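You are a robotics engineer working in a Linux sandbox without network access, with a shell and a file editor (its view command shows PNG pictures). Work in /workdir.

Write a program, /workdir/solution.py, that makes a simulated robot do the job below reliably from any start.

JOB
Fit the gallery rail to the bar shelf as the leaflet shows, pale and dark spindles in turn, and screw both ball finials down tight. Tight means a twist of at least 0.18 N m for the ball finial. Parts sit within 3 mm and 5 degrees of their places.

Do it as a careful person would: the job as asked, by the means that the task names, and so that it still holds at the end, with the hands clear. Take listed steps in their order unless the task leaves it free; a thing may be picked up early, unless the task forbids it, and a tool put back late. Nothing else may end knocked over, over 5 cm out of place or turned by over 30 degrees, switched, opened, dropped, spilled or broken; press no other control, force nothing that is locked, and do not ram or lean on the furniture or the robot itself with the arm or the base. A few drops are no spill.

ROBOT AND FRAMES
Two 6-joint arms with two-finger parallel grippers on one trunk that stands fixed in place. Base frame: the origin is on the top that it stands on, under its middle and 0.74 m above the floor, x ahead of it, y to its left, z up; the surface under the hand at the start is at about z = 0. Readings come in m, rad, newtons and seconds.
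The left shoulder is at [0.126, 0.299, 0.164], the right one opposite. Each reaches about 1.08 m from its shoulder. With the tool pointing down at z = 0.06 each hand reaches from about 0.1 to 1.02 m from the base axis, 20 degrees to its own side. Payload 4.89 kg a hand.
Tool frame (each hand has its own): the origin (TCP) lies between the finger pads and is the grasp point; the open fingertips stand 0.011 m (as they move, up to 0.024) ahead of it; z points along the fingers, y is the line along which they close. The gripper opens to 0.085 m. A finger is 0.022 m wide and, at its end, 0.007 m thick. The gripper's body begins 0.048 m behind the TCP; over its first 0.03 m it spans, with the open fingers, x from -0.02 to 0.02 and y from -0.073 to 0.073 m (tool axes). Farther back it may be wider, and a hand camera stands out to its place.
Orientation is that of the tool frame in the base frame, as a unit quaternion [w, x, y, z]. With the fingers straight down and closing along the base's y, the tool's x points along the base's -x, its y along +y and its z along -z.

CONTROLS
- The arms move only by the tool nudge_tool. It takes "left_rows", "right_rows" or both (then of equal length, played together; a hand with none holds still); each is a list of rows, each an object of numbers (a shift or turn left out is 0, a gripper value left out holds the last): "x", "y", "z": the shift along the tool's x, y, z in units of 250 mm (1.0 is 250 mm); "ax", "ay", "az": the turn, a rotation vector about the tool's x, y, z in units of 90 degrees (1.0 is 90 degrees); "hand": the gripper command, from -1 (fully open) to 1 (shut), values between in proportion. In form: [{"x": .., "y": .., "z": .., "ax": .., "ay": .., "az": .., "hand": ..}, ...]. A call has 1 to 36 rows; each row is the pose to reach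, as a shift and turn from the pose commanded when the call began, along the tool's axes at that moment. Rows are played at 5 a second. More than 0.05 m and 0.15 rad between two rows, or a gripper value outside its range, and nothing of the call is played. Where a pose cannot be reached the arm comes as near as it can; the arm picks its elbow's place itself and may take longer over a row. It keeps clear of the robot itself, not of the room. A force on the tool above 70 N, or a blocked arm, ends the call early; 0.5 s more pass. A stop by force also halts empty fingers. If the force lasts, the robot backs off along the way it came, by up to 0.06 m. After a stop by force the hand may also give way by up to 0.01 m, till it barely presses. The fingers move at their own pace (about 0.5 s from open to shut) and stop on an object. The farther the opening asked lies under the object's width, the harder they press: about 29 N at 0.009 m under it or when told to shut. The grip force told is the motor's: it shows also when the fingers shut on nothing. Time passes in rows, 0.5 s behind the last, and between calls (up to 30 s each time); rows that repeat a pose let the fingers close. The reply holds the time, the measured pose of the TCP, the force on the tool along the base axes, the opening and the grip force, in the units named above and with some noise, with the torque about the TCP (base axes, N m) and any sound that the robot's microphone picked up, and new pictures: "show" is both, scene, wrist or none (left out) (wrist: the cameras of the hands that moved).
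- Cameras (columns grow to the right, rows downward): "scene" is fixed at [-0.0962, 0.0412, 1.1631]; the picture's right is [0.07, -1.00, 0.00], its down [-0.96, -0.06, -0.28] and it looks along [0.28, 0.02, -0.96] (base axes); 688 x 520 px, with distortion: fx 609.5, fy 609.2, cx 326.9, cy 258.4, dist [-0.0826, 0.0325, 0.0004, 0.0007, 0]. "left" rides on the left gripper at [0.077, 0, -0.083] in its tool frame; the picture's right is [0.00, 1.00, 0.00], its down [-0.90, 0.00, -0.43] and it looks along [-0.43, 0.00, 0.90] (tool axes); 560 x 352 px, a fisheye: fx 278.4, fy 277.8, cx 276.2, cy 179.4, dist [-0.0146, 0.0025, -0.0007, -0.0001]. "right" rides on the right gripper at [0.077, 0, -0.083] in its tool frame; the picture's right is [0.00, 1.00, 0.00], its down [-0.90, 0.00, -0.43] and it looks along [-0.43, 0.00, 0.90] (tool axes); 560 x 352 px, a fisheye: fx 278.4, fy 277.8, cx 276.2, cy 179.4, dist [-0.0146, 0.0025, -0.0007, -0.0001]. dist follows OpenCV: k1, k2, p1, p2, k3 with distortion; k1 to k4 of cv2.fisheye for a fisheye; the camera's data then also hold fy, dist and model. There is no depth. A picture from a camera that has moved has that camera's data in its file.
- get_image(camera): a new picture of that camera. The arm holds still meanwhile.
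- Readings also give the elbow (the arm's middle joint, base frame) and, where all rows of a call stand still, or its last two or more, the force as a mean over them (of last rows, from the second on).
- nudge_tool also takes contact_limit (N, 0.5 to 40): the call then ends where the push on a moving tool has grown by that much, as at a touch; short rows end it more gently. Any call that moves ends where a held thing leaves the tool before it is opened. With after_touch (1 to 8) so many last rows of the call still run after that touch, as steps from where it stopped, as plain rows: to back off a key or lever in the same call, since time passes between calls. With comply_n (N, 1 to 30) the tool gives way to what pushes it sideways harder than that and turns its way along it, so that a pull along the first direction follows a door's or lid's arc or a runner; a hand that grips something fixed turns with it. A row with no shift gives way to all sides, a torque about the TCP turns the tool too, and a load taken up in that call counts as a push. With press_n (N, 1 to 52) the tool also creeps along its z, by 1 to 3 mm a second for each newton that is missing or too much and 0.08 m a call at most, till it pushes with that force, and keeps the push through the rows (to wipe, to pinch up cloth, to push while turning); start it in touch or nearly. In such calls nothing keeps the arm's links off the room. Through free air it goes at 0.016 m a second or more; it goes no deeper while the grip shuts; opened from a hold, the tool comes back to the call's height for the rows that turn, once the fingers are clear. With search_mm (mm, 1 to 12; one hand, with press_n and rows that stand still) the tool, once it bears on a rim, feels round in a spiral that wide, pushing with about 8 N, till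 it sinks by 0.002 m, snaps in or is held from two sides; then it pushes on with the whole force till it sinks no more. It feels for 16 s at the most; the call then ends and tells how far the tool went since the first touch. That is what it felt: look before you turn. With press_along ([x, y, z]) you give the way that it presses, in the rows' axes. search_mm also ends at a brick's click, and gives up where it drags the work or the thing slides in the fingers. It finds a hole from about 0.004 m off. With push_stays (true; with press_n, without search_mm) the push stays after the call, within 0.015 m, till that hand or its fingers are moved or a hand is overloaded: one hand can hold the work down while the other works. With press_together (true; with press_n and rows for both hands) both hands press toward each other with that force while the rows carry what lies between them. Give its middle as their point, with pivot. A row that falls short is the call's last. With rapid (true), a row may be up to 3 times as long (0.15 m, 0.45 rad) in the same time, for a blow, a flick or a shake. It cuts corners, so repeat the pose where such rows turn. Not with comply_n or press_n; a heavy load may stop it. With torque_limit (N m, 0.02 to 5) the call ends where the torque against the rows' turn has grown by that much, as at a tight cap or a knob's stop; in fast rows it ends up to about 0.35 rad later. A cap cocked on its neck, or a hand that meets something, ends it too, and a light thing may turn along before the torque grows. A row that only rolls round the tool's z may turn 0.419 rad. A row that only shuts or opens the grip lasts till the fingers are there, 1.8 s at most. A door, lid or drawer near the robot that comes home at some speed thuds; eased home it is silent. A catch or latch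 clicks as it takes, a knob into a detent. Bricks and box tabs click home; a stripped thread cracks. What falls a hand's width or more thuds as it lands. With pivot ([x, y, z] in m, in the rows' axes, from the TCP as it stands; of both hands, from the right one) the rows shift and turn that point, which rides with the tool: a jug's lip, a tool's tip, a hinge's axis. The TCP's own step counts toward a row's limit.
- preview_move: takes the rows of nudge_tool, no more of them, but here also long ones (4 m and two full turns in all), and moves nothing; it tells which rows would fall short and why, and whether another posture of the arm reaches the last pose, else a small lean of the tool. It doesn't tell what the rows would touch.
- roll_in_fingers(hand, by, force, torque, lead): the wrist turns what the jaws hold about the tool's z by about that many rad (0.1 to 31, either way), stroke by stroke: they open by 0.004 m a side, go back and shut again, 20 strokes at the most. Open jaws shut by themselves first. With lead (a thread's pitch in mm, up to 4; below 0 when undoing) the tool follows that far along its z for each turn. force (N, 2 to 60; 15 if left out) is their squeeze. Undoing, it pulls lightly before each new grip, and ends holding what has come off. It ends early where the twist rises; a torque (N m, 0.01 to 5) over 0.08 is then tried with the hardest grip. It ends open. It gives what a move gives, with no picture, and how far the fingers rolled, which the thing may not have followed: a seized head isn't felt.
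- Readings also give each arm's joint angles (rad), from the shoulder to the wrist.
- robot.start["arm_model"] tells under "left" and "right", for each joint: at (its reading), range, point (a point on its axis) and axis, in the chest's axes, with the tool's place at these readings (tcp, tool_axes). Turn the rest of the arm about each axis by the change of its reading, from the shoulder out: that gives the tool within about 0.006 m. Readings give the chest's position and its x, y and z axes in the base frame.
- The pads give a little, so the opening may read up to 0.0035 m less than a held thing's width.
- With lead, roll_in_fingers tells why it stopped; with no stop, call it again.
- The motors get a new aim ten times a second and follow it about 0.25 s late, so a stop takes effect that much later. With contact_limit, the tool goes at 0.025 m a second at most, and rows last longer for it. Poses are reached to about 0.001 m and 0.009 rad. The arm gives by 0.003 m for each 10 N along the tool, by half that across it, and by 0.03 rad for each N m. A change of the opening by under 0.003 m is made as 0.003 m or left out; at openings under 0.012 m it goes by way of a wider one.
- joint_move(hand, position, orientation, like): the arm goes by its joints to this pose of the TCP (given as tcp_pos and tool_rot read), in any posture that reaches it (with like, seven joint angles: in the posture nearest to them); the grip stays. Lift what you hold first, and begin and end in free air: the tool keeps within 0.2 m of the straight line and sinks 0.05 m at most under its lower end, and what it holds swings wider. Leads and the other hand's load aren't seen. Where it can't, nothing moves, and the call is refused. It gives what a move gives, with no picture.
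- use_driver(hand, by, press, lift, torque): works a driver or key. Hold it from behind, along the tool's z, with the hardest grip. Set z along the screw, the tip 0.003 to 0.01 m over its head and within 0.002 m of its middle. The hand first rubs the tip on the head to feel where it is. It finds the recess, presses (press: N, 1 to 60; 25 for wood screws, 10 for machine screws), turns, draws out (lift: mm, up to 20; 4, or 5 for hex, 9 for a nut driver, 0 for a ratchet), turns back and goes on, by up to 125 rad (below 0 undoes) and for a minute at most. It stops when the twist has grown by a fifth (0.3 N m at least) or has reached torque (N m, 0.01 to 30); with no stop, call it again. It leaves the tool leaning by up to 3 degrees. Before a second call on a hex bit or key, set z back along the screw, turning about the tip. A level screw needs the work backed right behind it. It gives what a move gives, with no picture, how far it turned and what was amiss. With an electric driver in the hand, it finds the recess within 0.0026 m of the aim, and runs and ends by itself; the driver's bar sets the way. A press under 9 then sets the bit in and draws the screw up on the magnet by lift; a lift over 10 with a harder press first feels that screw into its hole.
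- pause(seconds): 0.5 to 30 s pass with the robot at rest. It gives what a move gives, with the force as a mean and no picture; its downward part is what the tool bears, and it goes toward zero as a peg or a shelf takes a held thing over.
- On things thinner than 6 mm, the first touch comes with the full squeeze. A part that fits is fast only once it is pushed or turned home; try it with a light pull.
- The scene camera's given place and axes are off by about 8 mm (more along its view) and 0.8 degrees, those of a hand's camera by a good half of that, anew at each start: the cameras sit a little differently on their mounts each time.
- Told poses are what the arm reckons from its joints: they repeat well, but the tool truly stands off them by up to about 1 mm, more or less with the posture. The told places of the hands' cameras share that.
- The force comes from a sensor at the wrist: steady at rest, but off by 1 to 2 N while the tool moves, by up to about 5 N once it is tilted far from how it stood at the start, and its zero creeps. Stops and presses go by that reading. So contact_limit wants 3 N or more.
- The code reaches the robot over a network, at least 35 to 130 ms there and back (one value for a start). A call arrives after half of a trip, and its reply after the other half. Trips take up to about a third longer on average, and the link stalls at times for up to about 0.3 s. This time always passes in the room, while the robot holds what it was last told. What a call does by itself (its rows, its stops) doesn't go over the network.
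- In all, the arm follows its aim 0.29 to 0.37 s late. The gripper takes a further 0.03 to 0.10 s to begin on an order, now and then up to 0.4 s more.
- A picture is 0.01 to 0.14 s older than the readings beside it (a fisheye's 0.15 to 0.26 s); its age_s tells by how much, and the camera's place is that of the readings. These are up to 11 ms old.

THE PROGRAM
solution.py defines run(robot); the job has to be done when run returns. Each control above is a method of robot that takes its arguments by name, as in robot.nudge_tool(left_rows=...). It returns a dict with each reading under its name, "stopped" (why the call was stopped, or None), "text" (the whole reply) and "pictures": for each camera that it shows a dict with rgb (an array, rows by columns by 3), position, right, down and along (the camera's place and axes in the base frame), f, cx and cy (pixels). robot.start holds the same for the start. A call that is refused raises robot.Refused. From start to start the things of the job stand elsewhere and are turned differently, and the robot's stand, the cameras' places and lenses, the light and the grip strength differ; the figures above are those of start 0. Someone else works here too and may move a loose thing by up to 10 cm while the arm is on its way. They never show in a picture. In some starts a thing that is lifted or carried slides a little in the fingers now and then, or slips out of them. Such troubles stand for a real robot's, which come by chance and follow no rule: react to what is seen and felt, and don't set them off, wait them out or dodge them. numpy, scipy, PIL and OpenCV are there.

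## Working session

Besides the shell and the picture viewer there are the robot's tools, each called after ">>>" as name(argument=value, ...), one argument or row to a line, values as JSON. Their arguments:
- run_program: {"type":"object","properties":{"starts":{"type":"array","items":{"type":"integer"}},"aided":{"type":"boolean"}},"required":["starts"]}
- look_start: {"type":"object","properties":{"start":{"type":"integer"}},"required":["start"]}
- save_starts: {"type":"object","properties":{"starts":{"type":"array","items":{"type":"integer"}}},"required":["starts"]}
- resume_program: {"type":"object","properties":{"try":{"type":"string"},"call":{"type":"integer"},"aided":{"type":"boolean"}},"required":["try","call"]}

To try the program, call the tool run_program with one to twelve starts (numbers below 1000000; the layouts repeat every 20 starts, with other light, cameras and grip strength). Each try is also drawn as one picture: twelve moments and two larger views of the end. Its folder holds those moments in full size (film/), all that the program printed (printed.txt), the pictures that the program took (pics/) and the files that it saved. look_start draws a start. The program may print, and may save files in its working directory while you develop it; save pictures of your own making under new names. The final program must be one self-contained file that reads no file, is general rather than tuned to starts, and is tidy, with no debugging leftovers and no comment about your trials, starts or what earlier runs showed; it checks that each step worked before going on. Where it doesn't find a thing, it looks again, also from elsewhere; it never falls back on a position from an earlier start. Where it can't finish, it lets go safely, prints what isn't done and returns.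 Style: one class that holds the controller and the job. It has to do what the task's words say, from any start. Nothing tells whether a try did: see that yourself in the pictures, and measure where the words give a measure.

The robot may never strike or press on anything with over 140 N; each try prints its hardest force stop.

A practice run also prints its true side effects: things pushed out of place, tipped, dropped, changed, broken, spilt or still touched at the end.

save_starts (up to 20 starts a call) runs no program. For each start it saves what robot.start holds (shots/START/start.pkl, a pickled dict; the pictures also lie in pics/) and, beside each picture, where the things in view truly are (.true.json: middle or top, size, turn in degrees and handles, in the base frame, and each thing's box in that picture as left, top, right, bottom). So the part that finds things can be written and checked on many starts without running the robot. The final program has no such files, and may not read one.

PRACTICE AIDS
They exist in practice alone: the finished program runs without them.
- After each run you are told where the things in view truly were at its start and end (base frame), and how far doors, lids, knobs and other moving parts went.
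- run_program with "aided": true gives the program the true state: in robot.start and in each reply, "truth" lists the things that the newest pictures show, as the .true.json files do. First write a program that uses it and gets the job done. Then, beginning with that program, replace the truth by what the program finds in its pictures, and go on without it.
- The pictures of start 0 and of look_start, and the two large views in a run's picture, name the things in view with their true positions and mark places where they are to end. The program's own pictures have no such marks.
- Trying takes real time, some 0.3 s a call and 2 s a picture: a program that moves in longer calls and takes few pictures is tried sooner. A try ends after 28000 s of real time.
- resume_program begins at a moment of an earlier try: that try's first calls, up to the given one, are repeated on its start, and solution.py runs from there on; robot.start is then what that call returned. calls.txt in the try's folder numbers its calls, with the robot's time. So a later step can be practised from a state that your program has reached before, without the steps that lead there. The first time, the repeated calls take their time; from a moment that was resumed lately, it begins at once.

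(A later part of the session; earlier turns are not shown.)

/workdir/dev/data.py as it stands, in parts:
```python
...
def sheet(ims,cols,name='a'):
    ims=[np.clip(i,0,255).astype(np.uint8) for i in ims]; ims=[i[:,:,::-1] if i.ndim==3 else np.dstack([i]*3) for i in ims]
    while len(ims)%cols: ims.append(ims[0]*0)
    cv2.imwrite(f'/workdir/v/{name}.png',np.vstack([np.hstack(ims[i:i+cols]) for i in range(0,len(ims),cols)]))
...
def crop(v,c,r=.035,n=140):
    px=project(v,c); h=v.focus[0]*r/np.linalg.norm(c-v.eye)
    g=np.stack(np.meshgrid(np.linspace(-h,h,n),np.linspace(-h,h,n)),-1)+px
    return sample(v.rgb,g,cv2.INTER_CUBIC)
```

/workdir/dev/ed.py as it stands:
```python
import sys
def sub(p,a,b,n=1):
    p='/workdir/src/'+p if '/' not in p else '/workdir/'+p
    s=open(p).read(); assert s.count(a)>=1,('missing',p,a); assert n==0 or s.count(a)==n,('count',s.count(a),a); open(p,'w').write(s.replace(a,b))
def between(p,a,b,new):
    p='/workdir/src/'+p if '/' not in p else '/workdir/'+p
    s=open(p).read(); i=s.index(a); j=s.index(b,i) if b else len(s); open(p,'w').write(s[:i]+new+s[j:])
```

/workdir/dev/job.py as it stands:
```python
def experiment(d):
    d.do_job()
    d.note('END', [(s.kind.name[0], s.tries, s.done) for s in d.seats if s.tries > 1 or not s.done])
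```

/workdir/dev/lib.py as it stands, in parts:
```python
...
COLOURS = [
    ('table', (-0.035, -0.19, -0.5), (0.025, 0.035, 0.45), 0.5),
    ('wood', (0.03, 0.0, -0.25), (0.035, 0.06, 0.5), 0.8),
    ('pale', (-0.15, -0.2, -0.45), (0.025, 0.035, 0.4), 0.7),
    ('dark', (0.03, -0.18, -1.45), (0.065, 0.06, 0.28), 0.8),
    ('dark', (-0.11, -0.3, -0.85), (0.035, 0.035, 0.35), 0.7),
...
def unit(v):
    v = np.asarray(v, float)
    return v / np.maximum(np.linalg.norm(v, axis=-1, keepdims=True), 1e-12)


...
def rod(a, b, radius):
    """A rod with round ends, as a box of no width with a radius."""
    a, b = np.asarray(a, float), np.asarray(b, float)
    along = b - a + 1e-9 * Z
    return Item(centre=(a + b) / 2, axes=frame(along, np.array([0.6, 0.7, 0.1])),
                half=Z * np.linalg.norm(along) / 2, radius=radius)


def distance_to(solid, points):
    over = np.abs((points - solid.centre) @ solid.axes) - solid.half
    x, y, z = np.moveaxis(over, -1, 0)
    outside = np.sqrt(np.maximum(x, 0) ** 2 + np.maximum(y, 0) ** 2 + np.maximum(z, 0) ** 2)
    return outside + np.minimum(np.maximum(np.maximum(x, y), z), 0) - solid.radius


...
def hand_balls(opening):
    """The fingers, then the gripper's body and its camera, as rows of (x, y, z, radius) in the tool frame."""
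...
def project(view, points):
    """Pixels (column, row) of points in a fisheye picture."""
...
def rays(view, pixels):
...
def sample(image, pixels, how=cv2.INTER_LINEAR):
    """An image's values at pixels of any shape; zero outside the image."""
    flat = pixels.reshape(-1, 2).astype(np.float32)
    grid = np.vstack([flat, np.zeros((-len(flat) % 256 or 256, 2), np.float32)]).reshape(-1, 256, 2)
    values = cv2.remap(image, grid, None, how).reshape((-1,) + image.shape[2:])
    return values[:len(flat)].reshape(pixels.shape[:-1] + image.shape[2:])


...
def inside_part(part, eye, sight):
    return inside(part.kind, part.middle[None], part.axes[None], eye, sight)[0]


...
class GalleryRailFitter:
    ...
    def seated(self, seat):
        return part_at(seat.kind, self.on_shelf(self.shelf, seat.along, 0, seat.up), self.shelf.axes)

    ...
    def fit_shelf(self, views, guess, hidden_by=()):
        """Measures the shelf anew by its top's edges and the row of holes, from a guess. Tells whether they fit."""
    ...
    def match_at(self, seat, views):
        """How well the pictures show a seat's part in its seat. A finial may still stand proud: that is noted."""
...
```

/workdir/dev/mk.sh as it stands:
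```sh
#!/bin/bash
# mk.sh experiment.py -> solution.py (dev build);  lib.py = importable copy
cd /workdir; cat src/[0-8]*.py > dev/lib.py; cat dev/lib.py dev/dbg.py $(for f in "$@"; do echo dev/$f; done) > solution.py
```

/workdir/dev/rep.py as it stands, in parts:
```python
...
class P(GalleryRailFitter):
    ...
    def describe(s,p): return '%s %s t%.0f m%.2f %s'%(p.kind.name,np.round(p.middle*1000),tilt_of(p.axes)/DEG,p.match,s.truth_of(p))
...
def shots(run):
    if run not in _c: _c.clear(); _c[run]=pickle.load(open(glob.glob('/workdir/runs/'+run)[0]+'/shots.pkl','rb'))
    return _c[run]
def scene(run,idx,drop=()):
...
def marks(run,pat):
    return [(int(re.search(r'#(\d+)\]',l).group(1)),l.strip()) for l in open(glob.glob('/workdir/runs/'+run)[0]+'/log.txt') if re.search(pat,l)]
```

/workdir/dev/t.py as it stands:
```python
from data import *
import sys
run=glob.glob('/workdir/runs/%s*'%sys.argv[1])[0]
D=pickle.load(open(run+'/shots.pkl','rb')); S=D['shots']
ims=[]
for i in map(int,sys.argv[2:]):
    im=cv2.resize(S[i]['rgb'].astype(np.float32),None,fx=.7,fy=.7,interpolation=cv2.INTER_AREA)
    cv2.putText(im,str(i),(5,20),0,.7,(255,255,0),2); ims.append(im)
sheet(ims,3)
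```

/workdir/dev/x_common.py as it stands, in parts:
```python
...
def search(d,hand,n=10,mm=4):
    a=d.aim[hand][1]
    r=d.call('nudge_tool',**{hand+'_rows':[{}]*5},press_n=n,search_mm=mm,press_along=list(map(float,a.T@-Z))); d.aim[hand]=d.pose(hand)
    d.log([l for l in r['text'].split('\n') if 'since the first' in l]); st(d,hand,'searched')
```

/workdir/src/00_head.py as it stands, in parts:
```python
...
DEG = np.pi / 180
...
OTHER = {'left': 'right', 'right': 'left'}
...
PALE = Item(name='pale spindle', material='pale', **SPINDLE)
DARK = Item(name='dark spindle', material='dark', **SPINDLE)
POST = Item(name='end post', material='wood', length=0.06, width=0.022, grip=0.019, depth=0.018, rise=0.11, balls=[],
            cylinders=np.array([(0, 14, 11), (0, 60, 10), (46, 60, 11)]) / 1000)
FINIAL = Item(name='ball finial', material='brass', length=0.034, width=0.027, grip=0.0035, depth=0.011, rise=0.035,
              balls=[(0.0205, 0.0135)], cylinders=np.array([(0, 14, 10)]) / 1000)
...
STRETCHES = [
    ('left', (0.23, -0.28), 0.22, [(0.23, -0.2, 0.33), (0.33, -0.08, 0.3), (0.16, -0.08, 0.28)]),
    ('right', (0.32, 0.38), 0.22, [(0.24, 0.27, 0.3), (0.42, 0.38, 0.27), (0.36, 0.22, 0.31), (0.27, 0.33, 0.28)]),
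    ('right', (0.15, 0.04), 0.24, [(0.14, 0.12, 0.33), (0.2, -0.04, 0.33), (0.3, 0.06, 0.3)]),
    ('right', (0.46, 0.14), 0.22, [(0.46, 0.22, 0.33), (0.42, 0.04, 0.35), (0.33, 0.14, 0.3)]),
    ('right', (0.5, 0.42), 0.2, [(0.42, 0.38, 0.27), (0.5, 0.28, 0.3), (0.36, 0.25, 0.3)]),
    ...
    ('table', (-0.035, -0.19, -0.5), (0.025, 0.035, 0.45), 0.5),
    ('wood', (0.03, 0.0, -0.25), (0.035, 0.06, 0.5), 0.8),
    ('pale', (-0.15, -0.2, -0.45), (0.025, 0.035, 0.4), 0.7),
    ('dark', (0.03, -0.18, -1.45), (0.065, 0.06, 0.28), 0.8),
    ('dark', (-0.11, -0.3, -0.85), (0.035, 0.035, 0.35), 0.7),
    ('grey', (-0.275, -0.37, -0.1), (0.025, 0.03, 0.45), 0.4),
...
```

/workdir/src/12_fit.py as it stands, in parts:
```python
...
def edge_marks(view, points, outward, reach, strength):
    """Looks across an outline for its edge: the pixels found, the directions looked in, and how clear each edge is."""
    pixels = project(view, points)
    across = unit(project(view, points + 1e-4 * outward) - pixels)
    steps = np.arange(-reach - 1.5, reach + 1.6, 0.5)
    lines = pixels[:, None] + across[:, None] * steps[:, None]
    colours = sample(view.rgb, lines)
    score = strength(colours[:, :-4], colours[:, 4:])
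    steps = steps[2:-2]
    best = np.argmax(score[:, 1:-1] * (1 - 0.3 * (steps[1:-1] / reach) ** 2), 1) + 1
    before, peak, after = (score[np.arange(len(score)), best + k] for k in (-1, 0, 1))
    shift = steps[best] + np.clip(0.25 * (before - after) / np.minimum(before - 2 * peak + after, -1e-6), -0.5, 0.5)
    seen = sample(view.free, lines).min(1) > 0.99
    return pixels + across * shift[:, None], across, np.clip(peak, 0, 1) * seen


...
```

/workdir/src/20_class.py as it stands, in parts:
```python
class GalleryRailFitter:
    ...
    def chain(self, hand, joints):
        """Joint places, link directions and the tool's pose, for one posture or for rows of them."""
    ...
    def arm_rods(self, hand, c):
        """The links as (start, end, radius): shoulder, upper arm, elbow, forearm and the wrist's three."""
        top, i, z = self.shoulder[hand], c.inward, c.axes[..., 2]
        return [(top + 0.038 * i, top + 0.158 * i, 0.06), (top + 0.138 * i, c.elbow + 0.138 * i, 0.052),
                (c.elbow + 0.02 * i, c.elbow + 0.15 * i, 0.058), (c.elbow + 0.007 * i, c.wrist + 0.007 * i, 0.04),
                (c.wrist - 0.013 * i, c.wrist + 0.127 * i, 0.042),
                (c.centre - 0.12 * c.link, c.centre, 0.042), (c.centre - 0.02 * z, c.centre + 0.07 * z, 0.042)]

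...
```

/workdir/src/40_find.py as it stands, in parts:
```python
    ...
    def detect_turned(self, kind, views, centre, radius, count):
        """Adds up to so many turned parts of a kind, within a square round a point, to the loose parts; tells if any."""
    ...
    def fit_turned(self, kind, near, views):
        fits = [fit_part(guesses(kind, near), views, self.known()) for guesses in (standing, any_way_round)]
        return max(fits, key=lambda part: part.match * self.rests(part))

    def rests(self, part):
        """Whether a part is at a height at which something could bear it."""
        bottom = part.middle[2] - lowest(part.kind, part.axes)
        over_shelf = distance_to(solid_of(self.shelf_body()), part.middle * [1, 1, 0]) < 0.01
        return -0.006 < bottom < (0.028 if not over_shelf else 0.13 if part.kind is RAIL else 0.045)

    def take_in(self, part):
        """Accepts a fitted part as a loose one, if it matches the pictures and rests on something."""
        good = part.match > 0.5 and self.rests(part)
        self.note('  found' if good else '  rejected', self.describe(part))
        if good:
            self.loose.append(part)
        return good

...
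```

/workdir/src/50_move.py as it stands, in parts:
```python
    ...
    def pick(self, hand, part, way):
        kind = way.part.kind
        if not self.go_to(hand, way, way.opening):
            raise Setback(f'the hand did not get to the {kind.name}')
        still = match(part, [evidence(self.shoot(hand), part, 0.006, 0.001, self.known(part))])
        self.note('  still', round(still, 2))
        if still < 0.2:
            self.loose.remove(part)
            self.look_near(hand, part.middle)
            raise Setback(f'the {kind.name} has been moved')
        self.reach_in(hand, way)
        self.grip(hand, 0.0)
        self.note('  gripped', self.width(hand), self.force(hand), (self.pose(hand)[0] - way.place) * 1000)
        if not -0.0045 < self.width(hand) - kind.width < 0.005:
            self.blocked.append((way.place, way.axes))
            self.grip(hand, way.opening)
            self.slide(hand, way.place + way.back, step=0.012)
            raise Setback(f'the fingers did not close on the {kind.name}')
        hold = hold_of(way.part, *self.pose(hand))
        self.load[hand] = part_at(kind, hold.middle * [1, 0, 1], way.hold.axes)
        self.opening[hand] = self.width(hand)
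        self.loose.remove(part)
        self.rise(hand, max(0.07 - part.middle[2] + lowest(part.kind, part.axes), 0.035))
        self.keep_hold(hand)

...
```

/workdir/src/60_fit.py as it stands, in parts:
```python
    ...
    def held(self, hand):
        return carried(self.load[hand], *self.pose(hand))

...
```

View /workdir/v/a.png

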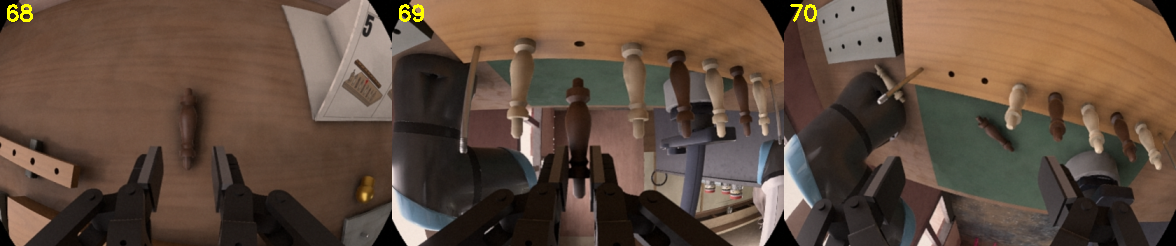

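```bash
cd /workdir; for f in runs/02[234]_*/allcalls.txt; do grep -n -B1 "left the tool" $f | awk -v f=${f#runs/} '{s=$0; sub(/^[0-9]*[-:]/,"",s); if (s ~ /left the tool/) {match(s,/stopped in row [0-9]*/); r=substr(s,RSTART+11,RLENGTH-11); split(s,a,/[][]/); split(p,b,/[][]/); print substr(f,1,11), a[1], r, "from", b[2], "at", a[2]} p=s}'; done | cut -c1-170; n=$(grep -n "thud" runs/024_start17/log.txt | head -1 | cut -d: -f1); sed -n "$((n-6)),$((n+3))p" runs/024_start17/log.txt | cut -c1-150; sed -n '415,419p' runs/024_start17/allcalls.txt | cut -c1-200
```

```text
022_start9/ 413 1079.1 nudge_tool left 12 {'contact_limit': 4}  row 10 from 396.9  46.6 101.  at 397.2  46.6  57.7
023_start5/ 435 946.5 nudge_tool right 14 {}  row 8 from 437.5 142.1 125.  at 265.3 233.9 168.1
023_start6/ 392 854.2 nudge_tool right 1 {}  row 1 from 367.1 371.1  45.  at 367.6 371.7  44.5
024_start16 400 1075.8 nudge_tool left 26 {}  row 24 from   88.1 -210.4   98.1 at 436.8  87.8  98.4
024_start17 172 364.5 nudge_tool right 28 {}  row 10 from 301.9 390.2 138.3 at 272.3 286.1 194.2
024_start17 310 672.9 nudge_tool left 17 {}  row 17 from  385.3 -274.3   97.7 at 439.   21.9  97.3
024_start17 418 927.1 nudge_tool left 36 {}  row 29 from  265.1 -361.7  105.3 at  209.1 -426.8  411.9
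024_start19 417 1110.2 nudge_tool right 6 {}  row 6 from 439.8 140.5  33.2 at 439.6 140.1 103. 
024_start9/ 185 393.4 nudge_tool right 5 {}  row 5 from 248.5 439.2  80.  at 248.3 438.9 139.2
[405 882 #127] STEP ball finial 0.168 1
[412 908 #130]   found ball finial [ 274.2 -367.8   13.7] t90 m0.76 err[ 0.2 -0.8  0.7] tilt 81
[412 908 #130] move left lean 55 open 45 cost 1.7/4.1 to bench [500. 100.  17.] t0
[414 913 #131]   still 0.66
[416 918 #131]   gripped 0.0269 [-0.1 -1.   2.7] [-1.5 -1.1  1.4]
[418 927 #131] STOPPED nudge_tool stopped in row 29 (left hand): the held thing left the tool; the commanded pose is now the measured one
[418 927 #131] NOTE heard: thud
[418 927 #131] SETBACK the left arm was stopped on its way: stopped in row 29 (left hand): the held thing left the tool; the commanded pose is now the
[418 927 #131] STEP ball finial 0.168 2
[419 928 #131] NOTE heard: thud
415 916.0 nudge_tool left 12 {'contact_limit': 5} [ 265.2 -361.5   35.4] [ 0.  -0.6  2.8] [25. 14.  6.] 0.0451 [ 72.6  49.   84.1 164.  113.3  58.3] None []
416 917.7 nudge_tool left 1 {} [ 265.  -361.6   35.5] [-0.1 -1.   2.7] [26. 12.  7.] 0.0269 [ 72.6  49.   84.1 164.1 113.3  58.3] None []
417 919.6 nudge_tool left 6 {} [ 265.1 -361.7  105.3] [ 0.2 -1.2  1. ] [29. 13.  8.] 0.0269 [ 72.6  43.   82.9 156.8 113.3  58.3] None []
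418 927.1 nudge_tool left 36 {} [ 209.1 -426.8  411.9] [ 0.1 -1.8  4. ] [62.  5.  5.] 0.0 [ 69.5  29.2  76.3 169.1  84.6 -36.6] stopped in row 29 (left hand): the held thing left the tool; the command
419 928.2 nudge_tool left 1 {} [ 209.2 -426.9  411.8] [ 0.5 -1.2  4.5] [65. 10. -2.] 0.0367 [ 69.5  29.3  76.3 169.1  84.6 -36.6] None ['heard: thud']
```

View /workdir/start0/pics/000_scene.png

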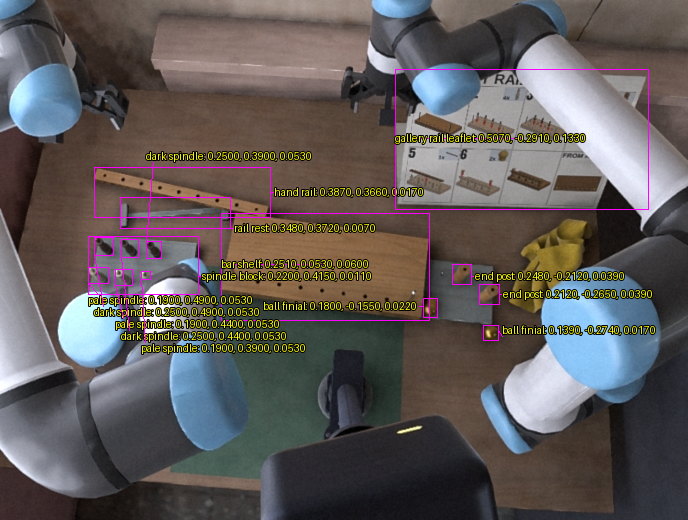

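```bash
cd /workdir; f=runs/024_start2/log.txt; grep -A3 "STEP ball" $f | grep "move\|found\|SETB" | cut -c1-130 | sed -n '5,16p'; grep -n "short of the ball" $f | head -2; grep -B4 -A1 "^43[0]\|^44[1] \|^45[2] " runs/024_start2/allcalls.txt | grep contact_limit | cut -c1-170; grep "NOTE" $f | cut -c1-250 | head -2; grep -B3 "short of the end" $f | grep move | cut -c1-130;  cd dev; python t.py 024_start2 125 126 127 128 132 136
```

```text
[437 1097 #131]   found ball finial [ 147.8 -172.8   12.9] t79 m0.87 err[ 0.8  0.2 -0.1] tilt 81
[437 1097 #131] move left lean 55 open 37 cost 2.8/5.6 to bench [400. 100.  17.] t0
[448 1124 #135]   found ball finial [ 148.2 -173.    13. ] t82 m0.88 err[ 1.2  0.  -0. ] tilt 81
[448 1124 #135] move left lean -25 open 37 cost 4.7/6.5 to bench [400. 100.  17.] t0
[459 1157 #139]   found ball finial [ 147.8 -173.    13.2] t80 m0.87 err[0.8 0.  0.2] tilt 81
[459 1157 #139] move left lean 70 open 37 cost 3.3/8.1 to bench [400. 100.  13.] t81
[471 1187 #143]   found ball finial [ 148.1 -172.9   12.9] t82 m0.88 err[ 1.1  0.1 -0.1] tilt 81
[471 1187 #143] move left lean 55 open 37 cost 6.0/8.8 to bench [440. 140.  17.] t0
[484 1222 #147]   found ball finial [ 148.1 -172.9   13.1] t82 m0.87 err[1.1 0.1 0.1] tilt 81
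[484 1222 #147] move left lean -45 open 37 cost 6.7/8.9 to bench [440.  60.  17.] t0
[495 1251 #151]   found ball finial [ 147.8 -172.9   13.2] t80 m0.86 err[0.8 0.1 0.2] tilt 81
[495 1251 #151] move left lean 55 open 37 cost 6.1/8.8 to bench [400. 100.  17.] t0
247:[430 1078 #128] SETBACK the fingers stopped 8 mm short of the ball finial
252:[441 1106 #132] SETBACK the fingers stopped 11 mm short of the ball finial
429 1076.1 nudge_tool left 12 {'contact_limit': 5} [ 162.5 -178.7   40.8] [-0.5  2.   0.7] [-9.  5. 10.] 0.0372 [54.5 36.8 90.4 96.1 57.5 87.2] stopped in row 12 (left ha
440 1104.1 nudge_tool left 12 {'contact_limit': 5} [ 158.4 -175.5   44. ] [2.1 0.  0.4] [-1. 22.  2.] 0.0367 [ 58.3  30.7  97.9 112.5  66.8 -92.2] stopped in row 12 (left
451 1133.2 nudge_tool left 12 {'contact_limit': 5} [ 169.7 -172.2   37.1] [0.6 0.  1.1] [-1.  1. -2.] 0.0364 [47.4 37.8 97.8 95.  39.9 76.1] stopped in row 12 (left hand)
[230 469 #67] NOTE left hand out of reach, approached as far as the arm can: row 5 (row 5: the arm would meet the other arm; shor
[242 498 #71] NOTE left hand out of reach, approached as far as the arm can: row 5 (row 5: the arm would meet the other arm; shor
[226 458 #66] move left lean -0 open 40 cost 0.1/0.2 to seat [ 120.6 -119.3   64.6] t0
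[238 486 #70] move left lean -0 open 40 cost 0.1/0.2 to seat [ 120.6 -119.3   64.6] t0
[250 516 #74] move left lean -0 open 40 cost 0.1/0.2 to seat [ 120.6 -119.3   64.6] t0
```

View /workdir/v/a.png

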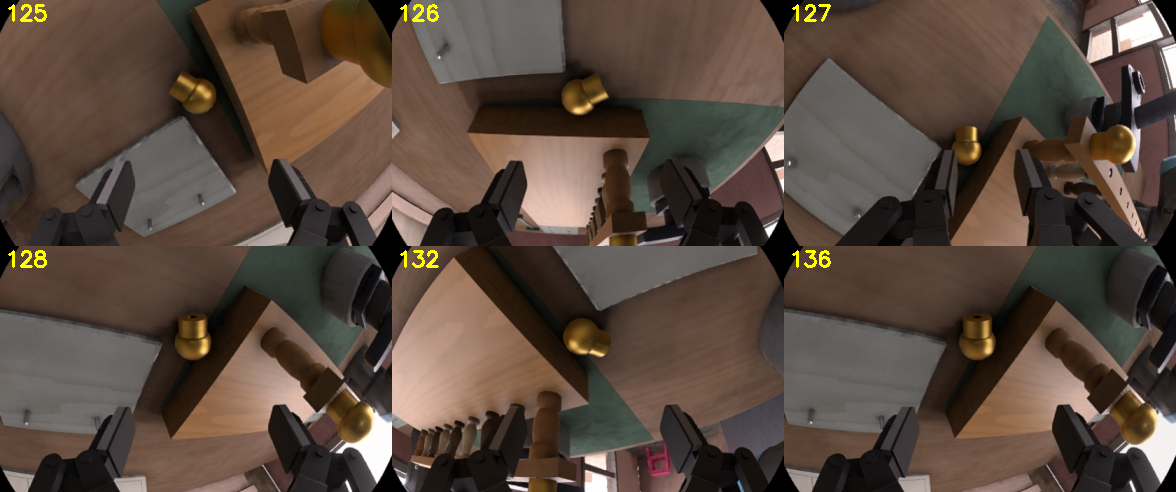

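```bash
cd /workdir/dev; cat > t7.py <<'E'
from rep import *
ok=[];bad=[]
for run in sorted(glob.glob('/workdir/runs/02[234]_*')):
    L=open(run+'/log.txt').read().split('\n')
    for i,l in enumerate(L):
        m=re.search(r'move \w+ lean (\S+) open (\d+) cost ([\d.]+)/',l)
        if m:
            nxt=[x for x in L[i+1:i+8] if 'gripped' in x or 'SETBACK' in x][:2]
            good='gripped' in nxt[0] and not (len(nxt)>1 and 'did not close' in nxt[1])
            if not any('moved' in x for x in nxt[:1]): (ok if good else bad).append((float(m[3]),run[-11:]))
print('ok',np.histogram([c for c,_ in ok],[0,.5,1,1.5,2,2.5,3,4,10])[0],'bad',np.histogram([c for c,_ in bad],[0,.5,1,1.5,2,2.5,3,4,10])[0]); print([b for b in bad if b[0]<2.5]); print([b for b in ok if b[0]>2])
f,_=scene('024_start2',[30])
for run in sorted(glob.glob('/workdir/runs/02[1234]_*')):
    for l in open(run+'/allcalls.txt'):
        if 'would meet' in l:
            h=l.split()[3]; B=re.findall(r'\[([^\[\]]*)\]',l); q=np.array(B[3].split(),float)*DEG; w=float(re.search(r'\] (0\.\d+) \[',l)[1])
            c=f.chain(h,q); fin,body=hand_balls(w); loc=np.vstack([fin,body]); P=c.place+loc[:,:3]@c.axes.T; R=loc[:,3]
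            links=f.arm_rods(h,c); AP=np.vstack([a+(b-a)*np.linspace(0,1,9)[:,None] for a,b,r in links]); AR=np.repeat([r for *_,r in links],9)
            d=lambda S:[(round(float((distance_to(s,P)-R).min())*1000),round(float((distance_to(s,AP)-AR).min())*1000)) for s in S]
            print(run[-11:],h,np.round(c.place*1000),re.search('would meet ([^;]*)',l)[1],'mast',min(d(f.mast),key=min),'bases',d([f.bases[OTHER[h]]]),d([f.bases[h]])[0][0],'idle',min(d(f.idle[OTHER[h]]),key=min),'self',min(round(float((distance_to(rod(*k),P)-R).min())*1000) for k in links[:5]))
E
python t7.py
```

```text
ok [254  45  18   7   1   2   1   0] bad [5 2 0 0 0 2 4 9]
[(0.4, '/022_start9'), (0.5, '/023_start6'), (0.1, '/023_start6'), (0.6, '/023_start6'), (0.1, '/024_start2'), (0.1, '/024_start2'), (0.1, '/024_start2')]
[(2.6, '/023_start6'), (3.1, '/024_start0'), (2.2, '024_start16'), (2.9, '024_start17')]Traceback (most recent call last):
  File "/workdir/dev/t7.py", line 14, in <module>
    for l in open(run+'/allcalls.txt'):
             ~~~~^^^^^^^^^^^^^^^^^^^^^
FileNotFoundError: [Errno 2] No such file or directory: '/workdir/runs/021_start9/allcalls.txt'
```

```bash
cd /workdir/dev; sed -i 's/02\[1234\]_/02[234]_/' t7.py; python t7.py | tail -n +4
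```

```text
/022_start9 right [192. 438.  89.] the robot's body mast (384, 49) bases [(38, 102)] 727 idle (85, 140) self 60
/023_start0 right [175. 477. 100.] the robot's body"]
 mast (401, 36) bases [(36, 80)] 750 idle (84, 118) self 60
/023_start0 right [175. 501.  94.] the robot's body"]
 mast (418, 30) bases [(27, 79)] 773 idle (77, 119) self 60
/023_start5 right [ 302. -145.   46.] the robot's body"]
 mast (200, 161) bases [(512, 554)] 194 idle (648, 370) self 60
/024_start2 left [ 147. -318.   89.] the other arm mast (241, 51) bases [(27, 55)] 570 idle (41, 73) self 57
/024_start2 left [ 147. -319.   92.] the other arm mast (260, 52) bases [(27, 57)] 599 idle (47, 75) self 58
/024_start2 left [ 148. -320.   95.] the other arm mast (260, 52) bases [(26, 58)] 612 idle (48, 76) self 57
```

```bash
cd /workdir/dev; cat > t4.py <<'E'
from rep import *
ims=[]
for run,idx in (('024_start11',[65,66,67]),('024_start14',[65,66,67]),('024_start11',[68,69,70])):
    f,V=scene(run,idx,drop=(DARK,))
    t=min([t for t in f.T if t['name']=='dark spindle'],key=lambda t:t['centre'][2]); c=np.array(t['centre']); print(t)
    p=f.fit_turned(DARK,c,V); print(f.describe(p))
    for v in V:
        ims.append(crop(v,c,.06,190)*1.5); r=v.rgb; v.rgb=np.dstack([v.shares['dark']*255,v.shares['black']*255,v.shares['wood']*255]); ims.append(crop(v,c,.06,190)); v.rgb=r
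sheet(ims,6)
E
python t4.py
```

```text
{'name': 'dark spindle', 'centre': [0.391, 0.091, 0.008], 'size': [0.018, 0.018, 0.083], 'yaw': 95.0, 'tilt': 92, 'foot_top_z': [-0.004, 0.021]}
dark spindle [389.  91.   8.] t92 m0.49 err[-1.9  0.2 -0.4] tilt 92
{'name': 'dark spindle', 'centre': [0.394, 0.059, 0.009], 'size': [0.018, 0.018, 0.083], 'yaw': 106.0, 'tilt': 92, 'foot_top_z': [-0.003, 0.02]}
dark spindle [395.  58.   7.] t94 m0.54 err[ 0.8 -1.3 -2.2] tilt 92
{'name': 'dark spindle', 'centre': [0.391, 0.091, 0.008], 'size': [0.018, 0.018, 0.083], 'yaw': 95.0, 'tilt': 92, 'foot_top_z': [-0.004, 0.021]}
dark spindle [390.  91.   5.] t97 m0.43 err[-1.2 -0.1 -3.1] tilt 92
```

View /workdir/v/a.png

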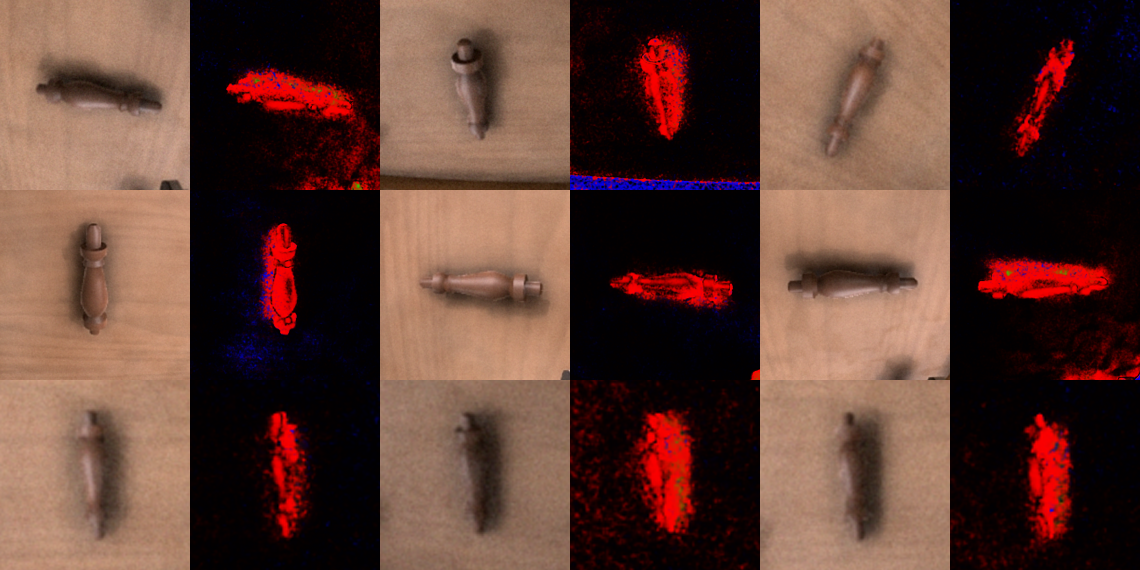

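```bash
cd /workdir/dev; cat > t4.py <<'E'
from rep import *
def feats(rgb,wood):
    s=cv2.GaussianBlur(rgb,(0,0),.6)+6; r,g,b=np.moveaxis(np.log(s/(wood+6).astype(np.float32)),-1,0); return np.dstack([r-g,g-b,g])
for run,idx in (('024_start11',[65,66,67]),('024_start14',[65,66,67]),('024_start11',[68,69,70])):
    f,V=scene(run,idx,drop=(DARK,))
    t=min([t for t in f.T if t['name']=='dark spindle'],key=lambda t:t['centre'][2]); c=np.array(t['centre'])
    p=f.fit_turned(DARK,c,V); p.middle=c
    for v in V:
        F=feats(v.rgb,f.wood[v.hand]); px=np.stack(np.meshgrid(np.arange(560),np.arange(352)),-1).reshape(-1,2).astype(float)
        px=px[np.linalg.norm(px-project(v,c),axis=1)<110]; d=inside_part(p,v.eye,rays(v,px)); A=sample(F,px)
        sh=(d<-.002)&(d>-.012)&(sample(v.shares['dark'],px)>.5); i=d>.002; far=d<-.02
        s=lambda m:'%s±%s n%d'%(np.round(A[m].mean(0),2),np.round(A[m].std(0),3),m.sum()) if m.sum()>5 else ''
        print(run[-2:],'in',s(i),'| shadow',s(sh),'| table',np.round(np.median(A[far],0),2))
E
python t4.py
```

```text
11 in [ 0.05 -0.17 -1.24]±[0.057 0.077 0.32 ] n1832 | shadow [-0.02 -0.2  -1.08]±[0.043 0.053 0.43 ] n524 | table [-0.04 -0.2  -0.27]
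11 in [ 0.02 -0.21 -1.06]±[0.082 0.095 0.443] n1728 | shadow [-0.03 -0.19 -1.03]±[0.039 0.058 0.387] n403 | table [-0.04 -0.19 -0.4 ]
11 in [ 0.03 -0.2  -0.69]±[0.056 0.064 0.196] n1068 | shadow  | table [-0.03 -0.17 -0.34]
14 in [ 0.07 -0.17 -0.89]±[0.05  0.059 0.242] n2043 | shadow [ 0.03 -0.11 -1.23]±[0.016 0.027 0.139] n447 | table [-0.01 -0.17 -0.37]
14 in [ 0.02 -0.23 -0.67]±[0.053 0.06  0.252] n1873 | shadow [ 0.01 -0.16 -1.16]±[0.019 0.027 0.123] n121 | table [-0.02 -0.18 -0.3 ]
14 in [ 0.02 -0.21 -1.03]±[0.065 0.08  0.376] n1934 | shadow [ 0.01 -0.14 -1.36]±[0.043 0.067 0.288] n1006 | table [-0.04 -0.2  -0.29]
11 in [ 0.01 -0.23 -0.76]±[0.051 0.058 0.272] n475 | shadow [-0.02 -0.21 -0.98]±[0.031 0.032 0.278] n21 | table [-0.04 -0.19 -0.27]
11 in [ 0.02 -0.2  -1.22]±[0.062 0.071 0.308] n462 | shadow [-0.03 -0.21 -1.17]±[0.034 0.046 0.366] n371 | table [-0.04 -0.2  -0.48]
11 in [ 0.05 -0.18 -1.11]±[0.051 0.065 0.27 ] n464 | shadow [-0.02 -0.19 -1.19]±[0.026 0.044 0.298] n203 | table [-0.04 -0.2  -0.33]
```

```bash
cd /workdir/dev; cat > t8.py <<'E'
from rep import *
import lib
base=list(lib.COLOURS)
alts={'base':[], 'A':[('table',(-0.01,-0.17,-1.2),(0.03,0.045,0.35),0.75)],
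'B':[('table',(-0.01,-0.17,-1.2),(0.03,0.045,0.35),0.75),('dark',(0.035,-0.195,-0.95),(0.05,0.06,0.3),0.85)],
'C':[('table',(-0.012,-0.17,-1.15),(0.028,0.045,0.35),0.85),('dark',(0.045,-0.195,-1.0),(0.045,0.06,0.3),0.9)]}
sets=[('024_start11',[65,66,67],0),('024_start11',[68,69,70],0),('024_start14',[65,66,67],0)]
for r in ('024_start11','024_start14','024_start2','024_start9','024_start16','024_start19'):
    n=marks(r,'STEP dark')[0][0]; sets.append((r,[n,n+1,n+2],1))
R={k:[] for k in alts}; Q={k:[] for k in alts}
for run,idx,st in sorted(sets):
    for k,a in alts.items():
        lib.COLOURS[:]=base+a
        f,V=scene(run,idx,drop=() if st else (DARK,))
        if st:
            c=np.mean([v.eye+v.axes[:,2]*.15 for v in V],0); p=min([p for p in f.loose if p.kind is DARK],key=lambda p:p.middle[1]); f.loose.remove(p); c=p.middle
            n=marks(run,'seat dark')[0][0]; g,W=scene(run,[n-1]); s=[s for s in g.seats if s.kind is DARK and s.filled][0]; Q[k].append(round(float(g.match_at(s,W)),2))
        else: c=np.array(min([t for t in f.T if t['name']=='dark spindle'],key=lambda t:t['centre'][2])['centre'])
        p=f.fit_turned(DARK,c,V); t=min(f.T,key=lambda t:np.linalg.norm(p.middle-t['centre']))
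        R[k].append('%s%.2f/%.1f'%('' if st else 'L',p.match,np.linalg.norm(p.middle-t['centre'])*1000))
for k in R: print(k,R[k],Q[k])
E
python t8.py
```

```text
base ['0.70/1.3', 'L0.49/1.9', 'L0.43/3.3', '0.73/1.6', 'L0.54/2.7', '0.65/1.6', '0.77/1.4', '0.67/1.1', '0.71/1.1'] [0.4, 0.5, 0.56, 0.63, 0.46, 0.52]
A ['0.55/1.3', 'L0.39/2.9', 'L0.19/21.0', '0.56/1.8', 'L0.46/1.6', '0.51/2.0', '0.64/1.6', '0.52/1.5', '0.55/1.5'] [0.28, 0.38, 0.43, 0.51, 0.35, 0.4]
B ['0.70/1.1', 'L0.57/2.4', 'L0.50/1.9', '0.68/1.6', 'L0.64/1.2', '0.66/1.3', '0.77/1.4', '0.67/0.9', '0.73/0.9'] [0.43, 0.53, 0.55, 0.63, 0.48, 0.54]
C ['0.70/1.3', 'L0.59/2.3', 'L0.51/2.3', '0.69/1.7', 'L0.67/1.4', '0.66/1.5', '0.78/1.4', '0.66/1.0', '0.73/0.9'] [0.42, 0.53, 0.55, 0.63, 0.47, 0.54]
```

```bash
cd /workdir/dev; python - <<'E'
from ed import *
sub('00_head.py',"""    ('wood', (0.03""","""    ('table', (-0.012, -0.17, -1.15), (0.028, 0.045, 0.35), 0.85),
    ('wood', (0.03""")
sub('00_head.py',"""    ('dark', (-0.11""","""    ('dark', (0.045, -0.195, -1.0), (0.045, 0.06, 0.3), 0.9),
    ('dark', (-0.11""")
sub('12_fit.py','''    """Looks across an outline for its edge: the pixels found, the directions looked in, and how clear each edge is."""
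    pixels = project(view, points)
    across = unit(project(view, points + 1e-4 * outward) - pixels)
''','''    """Looks across a level outline for its edge: the pixels found, the ways looked, and how clear each edge is."""
    pixels = project(view, points)
    across = unit(project(view, points + 1e-4 * np.cross(Z, outward)) - pixels) @ np.array([[0, 1], [-1, 0]])
''')
E
./mk.sh job.py; cat > t9.py <<'E'
from rep import *
import time
# ghosts: search every kind in the stretches pictured while looking for a missing part
def ghosts(run,groups):
    out=[]
    for idx,(c,r) in groups:
        f,V=scene(run,idx); f.quiet=True
        if len({v.hand for v in V})>1: continue
        res=[]
        def take(p):
            if f.rests(p) and p.match>.3: res.append(p)
            return False
        f.take_in=take
        for k in (DARK,PALE,POST,FINIAL):
            f.detect_turned(k,V,np.append(c,.02),r,1)
        seen=set()
        for p in res:
            s='%s%s%.2f'%(p.kind.name[0],tuple(np.round(p.middle[:2]*100).astype(int).tolist()),p.match)
            if s[:-4] not in seen: out.append(s); seen.add(s[:-4])
    print(run,out)
S=[(s[1],s[2]) for s in STRETCHES]
ghosts('024_start11',[(range(71,74),S[2]),(range(74,77),S[3]),(range(77,80),S[4]),(range(80,83),S[0]),(range(83,87),S[1])])
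n=marks('024_start17','no loose')[0][0]
D=shots('024_start17')['shots']; 
for i in range(n,n+19): print(i,D[i]['hand'][0],np.round(D[i]['position'],2),end='; ')
E
python t9.py
```

```text
024_start11 ['d(39, 9)0.57', 'd(39, 9)0.64', 'd(62, 7)0.36', 'b(34, -38)0.35', 'b(22, -34)0.39', 'b(22, -40)0.31']
173 r [0.46 0.23 0.33]; 174 r [0.42 0.05 0.35]; 175 r [0.33 0.15 0.3 ]; 176 r [0.42 0.39 0.27]; 177 r [0.5  0.29 0.3 ]; 178 r [0.36 0.26 0.3 ]; 179 l [ 0.23 -0.2   0.34]; 180 l [ 0.34 -0.08  0.31]; 181 l [ 0.16 -0.08  0.29]; 182 r [0.24 0.26 0.3 ]; 183 r [0.42 0.39 0.27]; 184 r [0.36 0.23 0.31]; 185 r [0.27 0.34 0.28]; 186 r [0.14 0.12 0.33]; 187 r [ 0.2  -0.04  0.33]; 188 r [0.3  0.05 0.3 ]; 189 r [0.46 0.23 0.33]; 190 r [0.42 0.05 0.35]; 191 r [0.33 0.15 0.3 ]; 
```

```bash
cd /workdir/dev; python - <<'E'
from ed import *
sub('40_find.py','part.match > 0.5 and self.rests','part.match > 0.47 and self.rests')
E
./mk.sh job.py; cat > t10.py <<'E'
from rep import *
import sys
for run in sys.argv[1:]:
    L=open(glob.glob('/workdir/runs/'+run)[0]+'/log.txt').read().split('\n'); out=[]
    for i,l in enumerate(L):
        if '] shelf ' in l and 'lined up' in L[i+1] and 'spindle' in [x for x in L[:i] if 'STEP' in x][-1]:
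            n=int(re.search(r'#(\d+)\]',l)[1]); old=np.array(re.findall(r'\[([^\[\]]*)\]',l)[1].split(),float)
            f,V=scene(run,[n-1]); f.quiet=True; b=f.shelf.place.copy(); v=V[0]
            seat=min(f.seats[:7],key=lambda s:np.linalg.norm((f.seated(s).middle-v.place)[:2])); held=f.seated(seat); held.middle=held.middle+.04*Z
            ok=f.fit_shelf(V,f.shelf,[held]); new=(f.shelf.place-b)*1000
            j=i+1
            while 'shelf' not in L[j] and 'SETB' not in L[j]: j+=1
            hops=sum('hop' in x for x in L[i:j]); end=np.array(re.findall(r'\[([^\[\]]*)\]',L[j-1])[1].split(),float)
            out.append('(%.1f,%.1f)>(%.1f,%.1f) h%d e(%.1f,%.1f)'%(old[0],old[1],new[0],new[1],hops,end[0],end[1]))
    print(run[-7:],' | '.join(out))
E
python t10.py 024_start11 024_start14 024_start8 024_start12 024_start15 024_start16 024_start18 024_start19
```

```text
start11 (0.4,-0.2)>(0.3,-0.2) h1 e(-0.1,0.2) | (-0.8,-0.2)>(-0.7,-0.2) h1 e(0.1,0.3) | (-0.0,-0.1)>(-0.0,-0.1) h3 e(-0.1,0.3) | (-0.4,0.0)>(-0.4,-0.0) h1 e(0.1,-0.1) | (0.4,0.0)>(0.4,0.0) h2 e(0.2,0.9) | (-1.1,-1.3)>(-1.0,0.1) h30 e(0.1,7.3) | (0.3,1.5)>(0.2,1.5) h1 e(-0.0,0.1) | (-1.3,0.3)>(-0.7,0.2) h2 e(0.5,0.1)
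start14 (-0.2,-0.1)>(-0.2,-0.1) h1 e(-0.3,0.2) | (0.4,0.6)>(0.4,0.5) h1 e(-0.1,0.3) | (0.6,0.4)>(0.6,0.3) h1 e(0.2,0.1) | (0.2,0.7)>(0.3,0.7) h1 e(0.1,-0.1) | (-0.4,0.2)>(-0.4,0.2) h1 e(0.1,0.1) | (-0.3,-2.9)>(0.1,-0.0) h30 e(-0.3,-5.5) | (0.5,2.7)>(0.4,2.7) h1 e(0.6,0.3) | (0.5,-0.1)>(0.5,-0.1) h5 e(2.0,-0.3)
_start8 (0.2,-0.2)>(0.2,-0.2) h1 e(-0.2,-0.2) | (-0.2,0.1)>(-0.2,0.1) h1 e(0.3,-0.3) | (-0.2,-0.2)>(-0.2,-0.2) h1 e(-0.3,-0.5) | (-0.5,0.4)>(-0.5,0.4) h1 e(0.9,-0.5) | (0.3,-0.0)>(0.3,0.0) h1 e(0.4,0.0) | (-0.7,0.3)>(-0.7,0.3) h1 e(0.2,-0.1) | (-0.1,0.1)>(-0.1,0.0) h1 e(0.2,0.1)
start12 (-0.2,0.3)>(-0.2,0.4) h8 e(0.3,0.1) | (0.2,-0.0)>(0.2,-0.0) h1 e(-0.1,0.6) | (0.3,-0.6)>(0.4,-0.6) h1 e(0.1,0.2) | (0.2,-0.2)>(0.2,-0.2) h1 e(-0.1,0.7) | (-0.4,0.2)>(-0.4,0.2) h1 e(0.2,-0.4) | (-0.3,0.1)>(-0.3,0.1) h1 e(0.3,0.0) | (0.5,-0.6)>(0.5,0.0) h1 e(0.1,0.1)
start15 (-0.3,-0.3)>(-0.3,-0.4) h1 e(0.5,0.7) | (0.6,-0.1)>(0.6,-0.1) h1 e(-0.2,0.0) | (0.0,0.1)>(0.0,0.1) h1 e(-0.2,-0.0) | (0.2,0.4)>(0.2,0.4) h1 e(-0.2,-0.4) | (-0.6,-0.7)>(-0.6,-0.8) h1 e(-0.2,-0.2) | (0.6,-0.0)>(0.6,0.0) h2 e(0.1,-0.2) | (1.0,-0.5)>(1.0,-0.6) h1 e(-0.2,-0.1)
start16 (0.8,-0.2)>(0.8,-0.1) h2 e(-0.3,0.5) | (0.2,-0.1)>(0.2,-0.2) h1 e(0.1,0.6) | (-0.0,-0.0)>(-0.0,-0.1) h2 e(0.3,0.4) | (0.8,0.7)>(0.8,0.7) h7 e(-1.3,-0.5) | (0.5,-0.6)>(0.4,-0.6) h1 e(0.1,0.3) | (0.7,-0.3)>(0.7,-0.4) h7 e(-1.0,-0.2) | (-0.3,0.5)>(-0.3,0.6) h1 e(0.1,-0.5)
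start18 (-0.3,-0.3)>(-0.2,-0.3) h1 e(0.6,0.4) | (0.5,0.2)>(0.5,0.1) h1 e(0.6,1.0) | (0.7,0.3)>(0.7,0.3) h1 e(-0.3,-0.6) | (0.4,0.1)>(0.4,0.1) h2 e(0.3,-0.3) | (-0.4,-0.1)>(-0.4,-0.1) h1 e(0.0,-0.0) | (0.4,0.0)>(0.4,-0.0) h1 e(0.0,0.4) | (0.5,2.6)>(0.5,-0.0) h6 e(0.2,-2.7)
start19 (1.0,-0.2)>(1.0,-0.2) h2 e(0.4,0.6) | (0.0,-0.3)>(0.0,-0.3) h1 e(-0.3,-0.0) | (-0.2,0.0)>(-0.2,-0.0) h1 e(0.1,-0.1) | (-0.8,0.2)>(-0.8,0.2) h2 e(1.3,-0.3) | (0.8,-0.2)>(0.7,-0.2) h1 e(-0.1,-0.6) | (-0.3,0.2)>(-0.3,0.2) h2 e(0.2,0.8) | (-0.4,0.7)>(-0.4,0.8) h3 e(0.1,-0.6)
```

```bash
cd /workdir; for s in 11 14; do f=runs/024_start$s/log.txt; n=$(grep -n "did not find" $f | head -1 | cut -d: -f1); sed -n "$((n-30)),$((n-1))p" $f | awk '{gsub(/[][]/," "); printf "(%s,%s) z%s f%s | ", $7,$8,$9,$12} END{print "\n"}'; done;  for f in runs/024_start12/log.txt runs/024_start16/log.txt runs/024_start18/log.txt; do awk '/lined up/{s=""; n=0} /hop/{gsub(/[][]/," "); s=s sprintf("(%s,%s) z%s f%s | ", $7,$8,$9,$12); n++} /sank/{if(n>4) print s; n=0}' $f; done
```

```text
(-0.6,1.1) z8.8 f3.2 | (-0.5,-0.4) z9.6 f5. | (-0.4,1.8) z8.9 f3. | (-0.4,-1.1) z9.7 f5. | (-1.8,0.7) z9.8 f4. | (-0.3,2.6) z8.8 f3.2 | (0.6,1.3) z8.9 f2.7 | (-0.1,-2.2) z9.7 f3.7 | (-1.7,0.1) z9.7 f3.7 | (-0.5,3.1) z8.9 f2.3 | (0.2,0.1) z9.6 f3. | (-2.,1.6) z9.6 f4.9 | (-0.1,-3.2) z9.5 f3.6 | (0.5,2.) z8.9 f3.3 | (-0.6,4.6) z9.7 f4.9 | (-1.3,-1.4) z9.6 f2.9 | (-0.5,0.5) z9.6 f4.1 | (-0.5,-5.4) z9.6 f4.5 | (-0.5,6.5) z9.5 f3.9 | (0.4,-1.4) z9.8 f3.1 | (-2.,2.4) z9.6 f3.6 | (-0.3,-4.3) z9.4 f3.4 | (-2.5,0.5) z9.5 f3.3 | (-1.8,-2.6) z9.5 f3.2 | (0.3,2.9) z8.7 f1.9 | (-0.4,-0.2) z9.3 f3.5 | (-0.5,5.6) z9.4 f2.9 | (-0.7,-6.3) z9.2 f3.9 | (1.3,1.) z9.5 f2.9 | (-0.6,7.9) z9.4 f3.3 | 

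(-0.5,0.4) z9.8 f6.2 | (-0.8,-0.) z9.9 f6.2 | (0.3,0.6) z9.8 f5.6 | (-0.5,-0.8) z9.7 f4.1 | (-0.5,1.6) z9.7 f3.8 | (1.1,-0.4) z9.6 f5.6 | (-0.5,2.6) z9.7 f4.9 | (-0.9,-2.6) z9.7 f5.8 | (-1.4,0.6) z9.9 f5.7 | (0.2,1.2) z9.4 f4.4 | (0.6,-1.8) z9.7 f4.2 | (-0.2,3.4) z9.6 f4.2 | (-0.8,-3.2) z9.7 f4.6 | (-0.4,-0.7) z9.4 f5.9 | (-0.3,4.3) z9.1 f3.8 | (-0.6,-4.8) z9.4 f3.7 | (-1.4,-0.4) z9.3 f3.8 | (0.5,2.4) z9.4 f4.6 | (0.3,-2.3) z9.4 f4.2 | (1.8,0.1) z9.3 f2.6 | (-1.1,-6.6) z9.3 f4.5 | (-0.3,6.5) z8.9 f3.2 | (-0.8,1.3) z9.2 f3.1 | (-1.2,-1.8) z9.3 f4.3 | (0.3,-0.8) z9. f4.2 | (0.7,4.2) z9.2 f3.2 | (0.5,-5.1) z9. f3.6 | (-1.2,0.9) z8.8 f4.2 | (-0.3,4.9) z9. f3.5 | (-0.3,-5.7) z8.9 f5.5 | 

(0.2,0.1) z8.5 f0.7 | (-0.5,-0.2) z9.3 f4.1 | (-0.6,1.1) z9.3 f4.2 | (-0.1,-0.4) z9. f2.8 | (-0.3,0.3) z9. f3.2 | (-1.3,-1.4) z9.9 f5.7 | (-0.5,2.2) z10. f5.4 | (0.3,0.1) z8.1 f0.8 | 
(-0.,-0.1) z9.3 f6.1 | (-1.1,0.3) z9. f5.7 | (0.9,-0.1) z9.8 f7. | (-1.7,0.3) z9. f5.5 | (-0.,1.1) z9.9 f7.4 | (1.9,1.3) z9.8 f6.9 | (-0.9,-0.6) z6.7 f0.7 | 
(-0.3,0.1) z8.7 f3.1 | (0.3,0.5) z9.5 f3. | (-0.1,-1.3) z9.3 f3.7 | (0.1,1.9) z10. f4.8 | (0.4,0.) z9.4 f4.4 | (0.1,-2.5) z10. f4.9 | (-0.7,-0.3) z8.2 f-0.1 | 
(-0.4,0.2) z9.8 f8.8 | (-0.7,-1.) z9.8 f7.7 | (-1.6,0.8) z9.7 f7.9 | (0.,-1.1) z9.9 f8. | (-0.1,0.9) z9.6 f7.6 | (-0.1,-2.6) z7.5 f0.1 | 
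```

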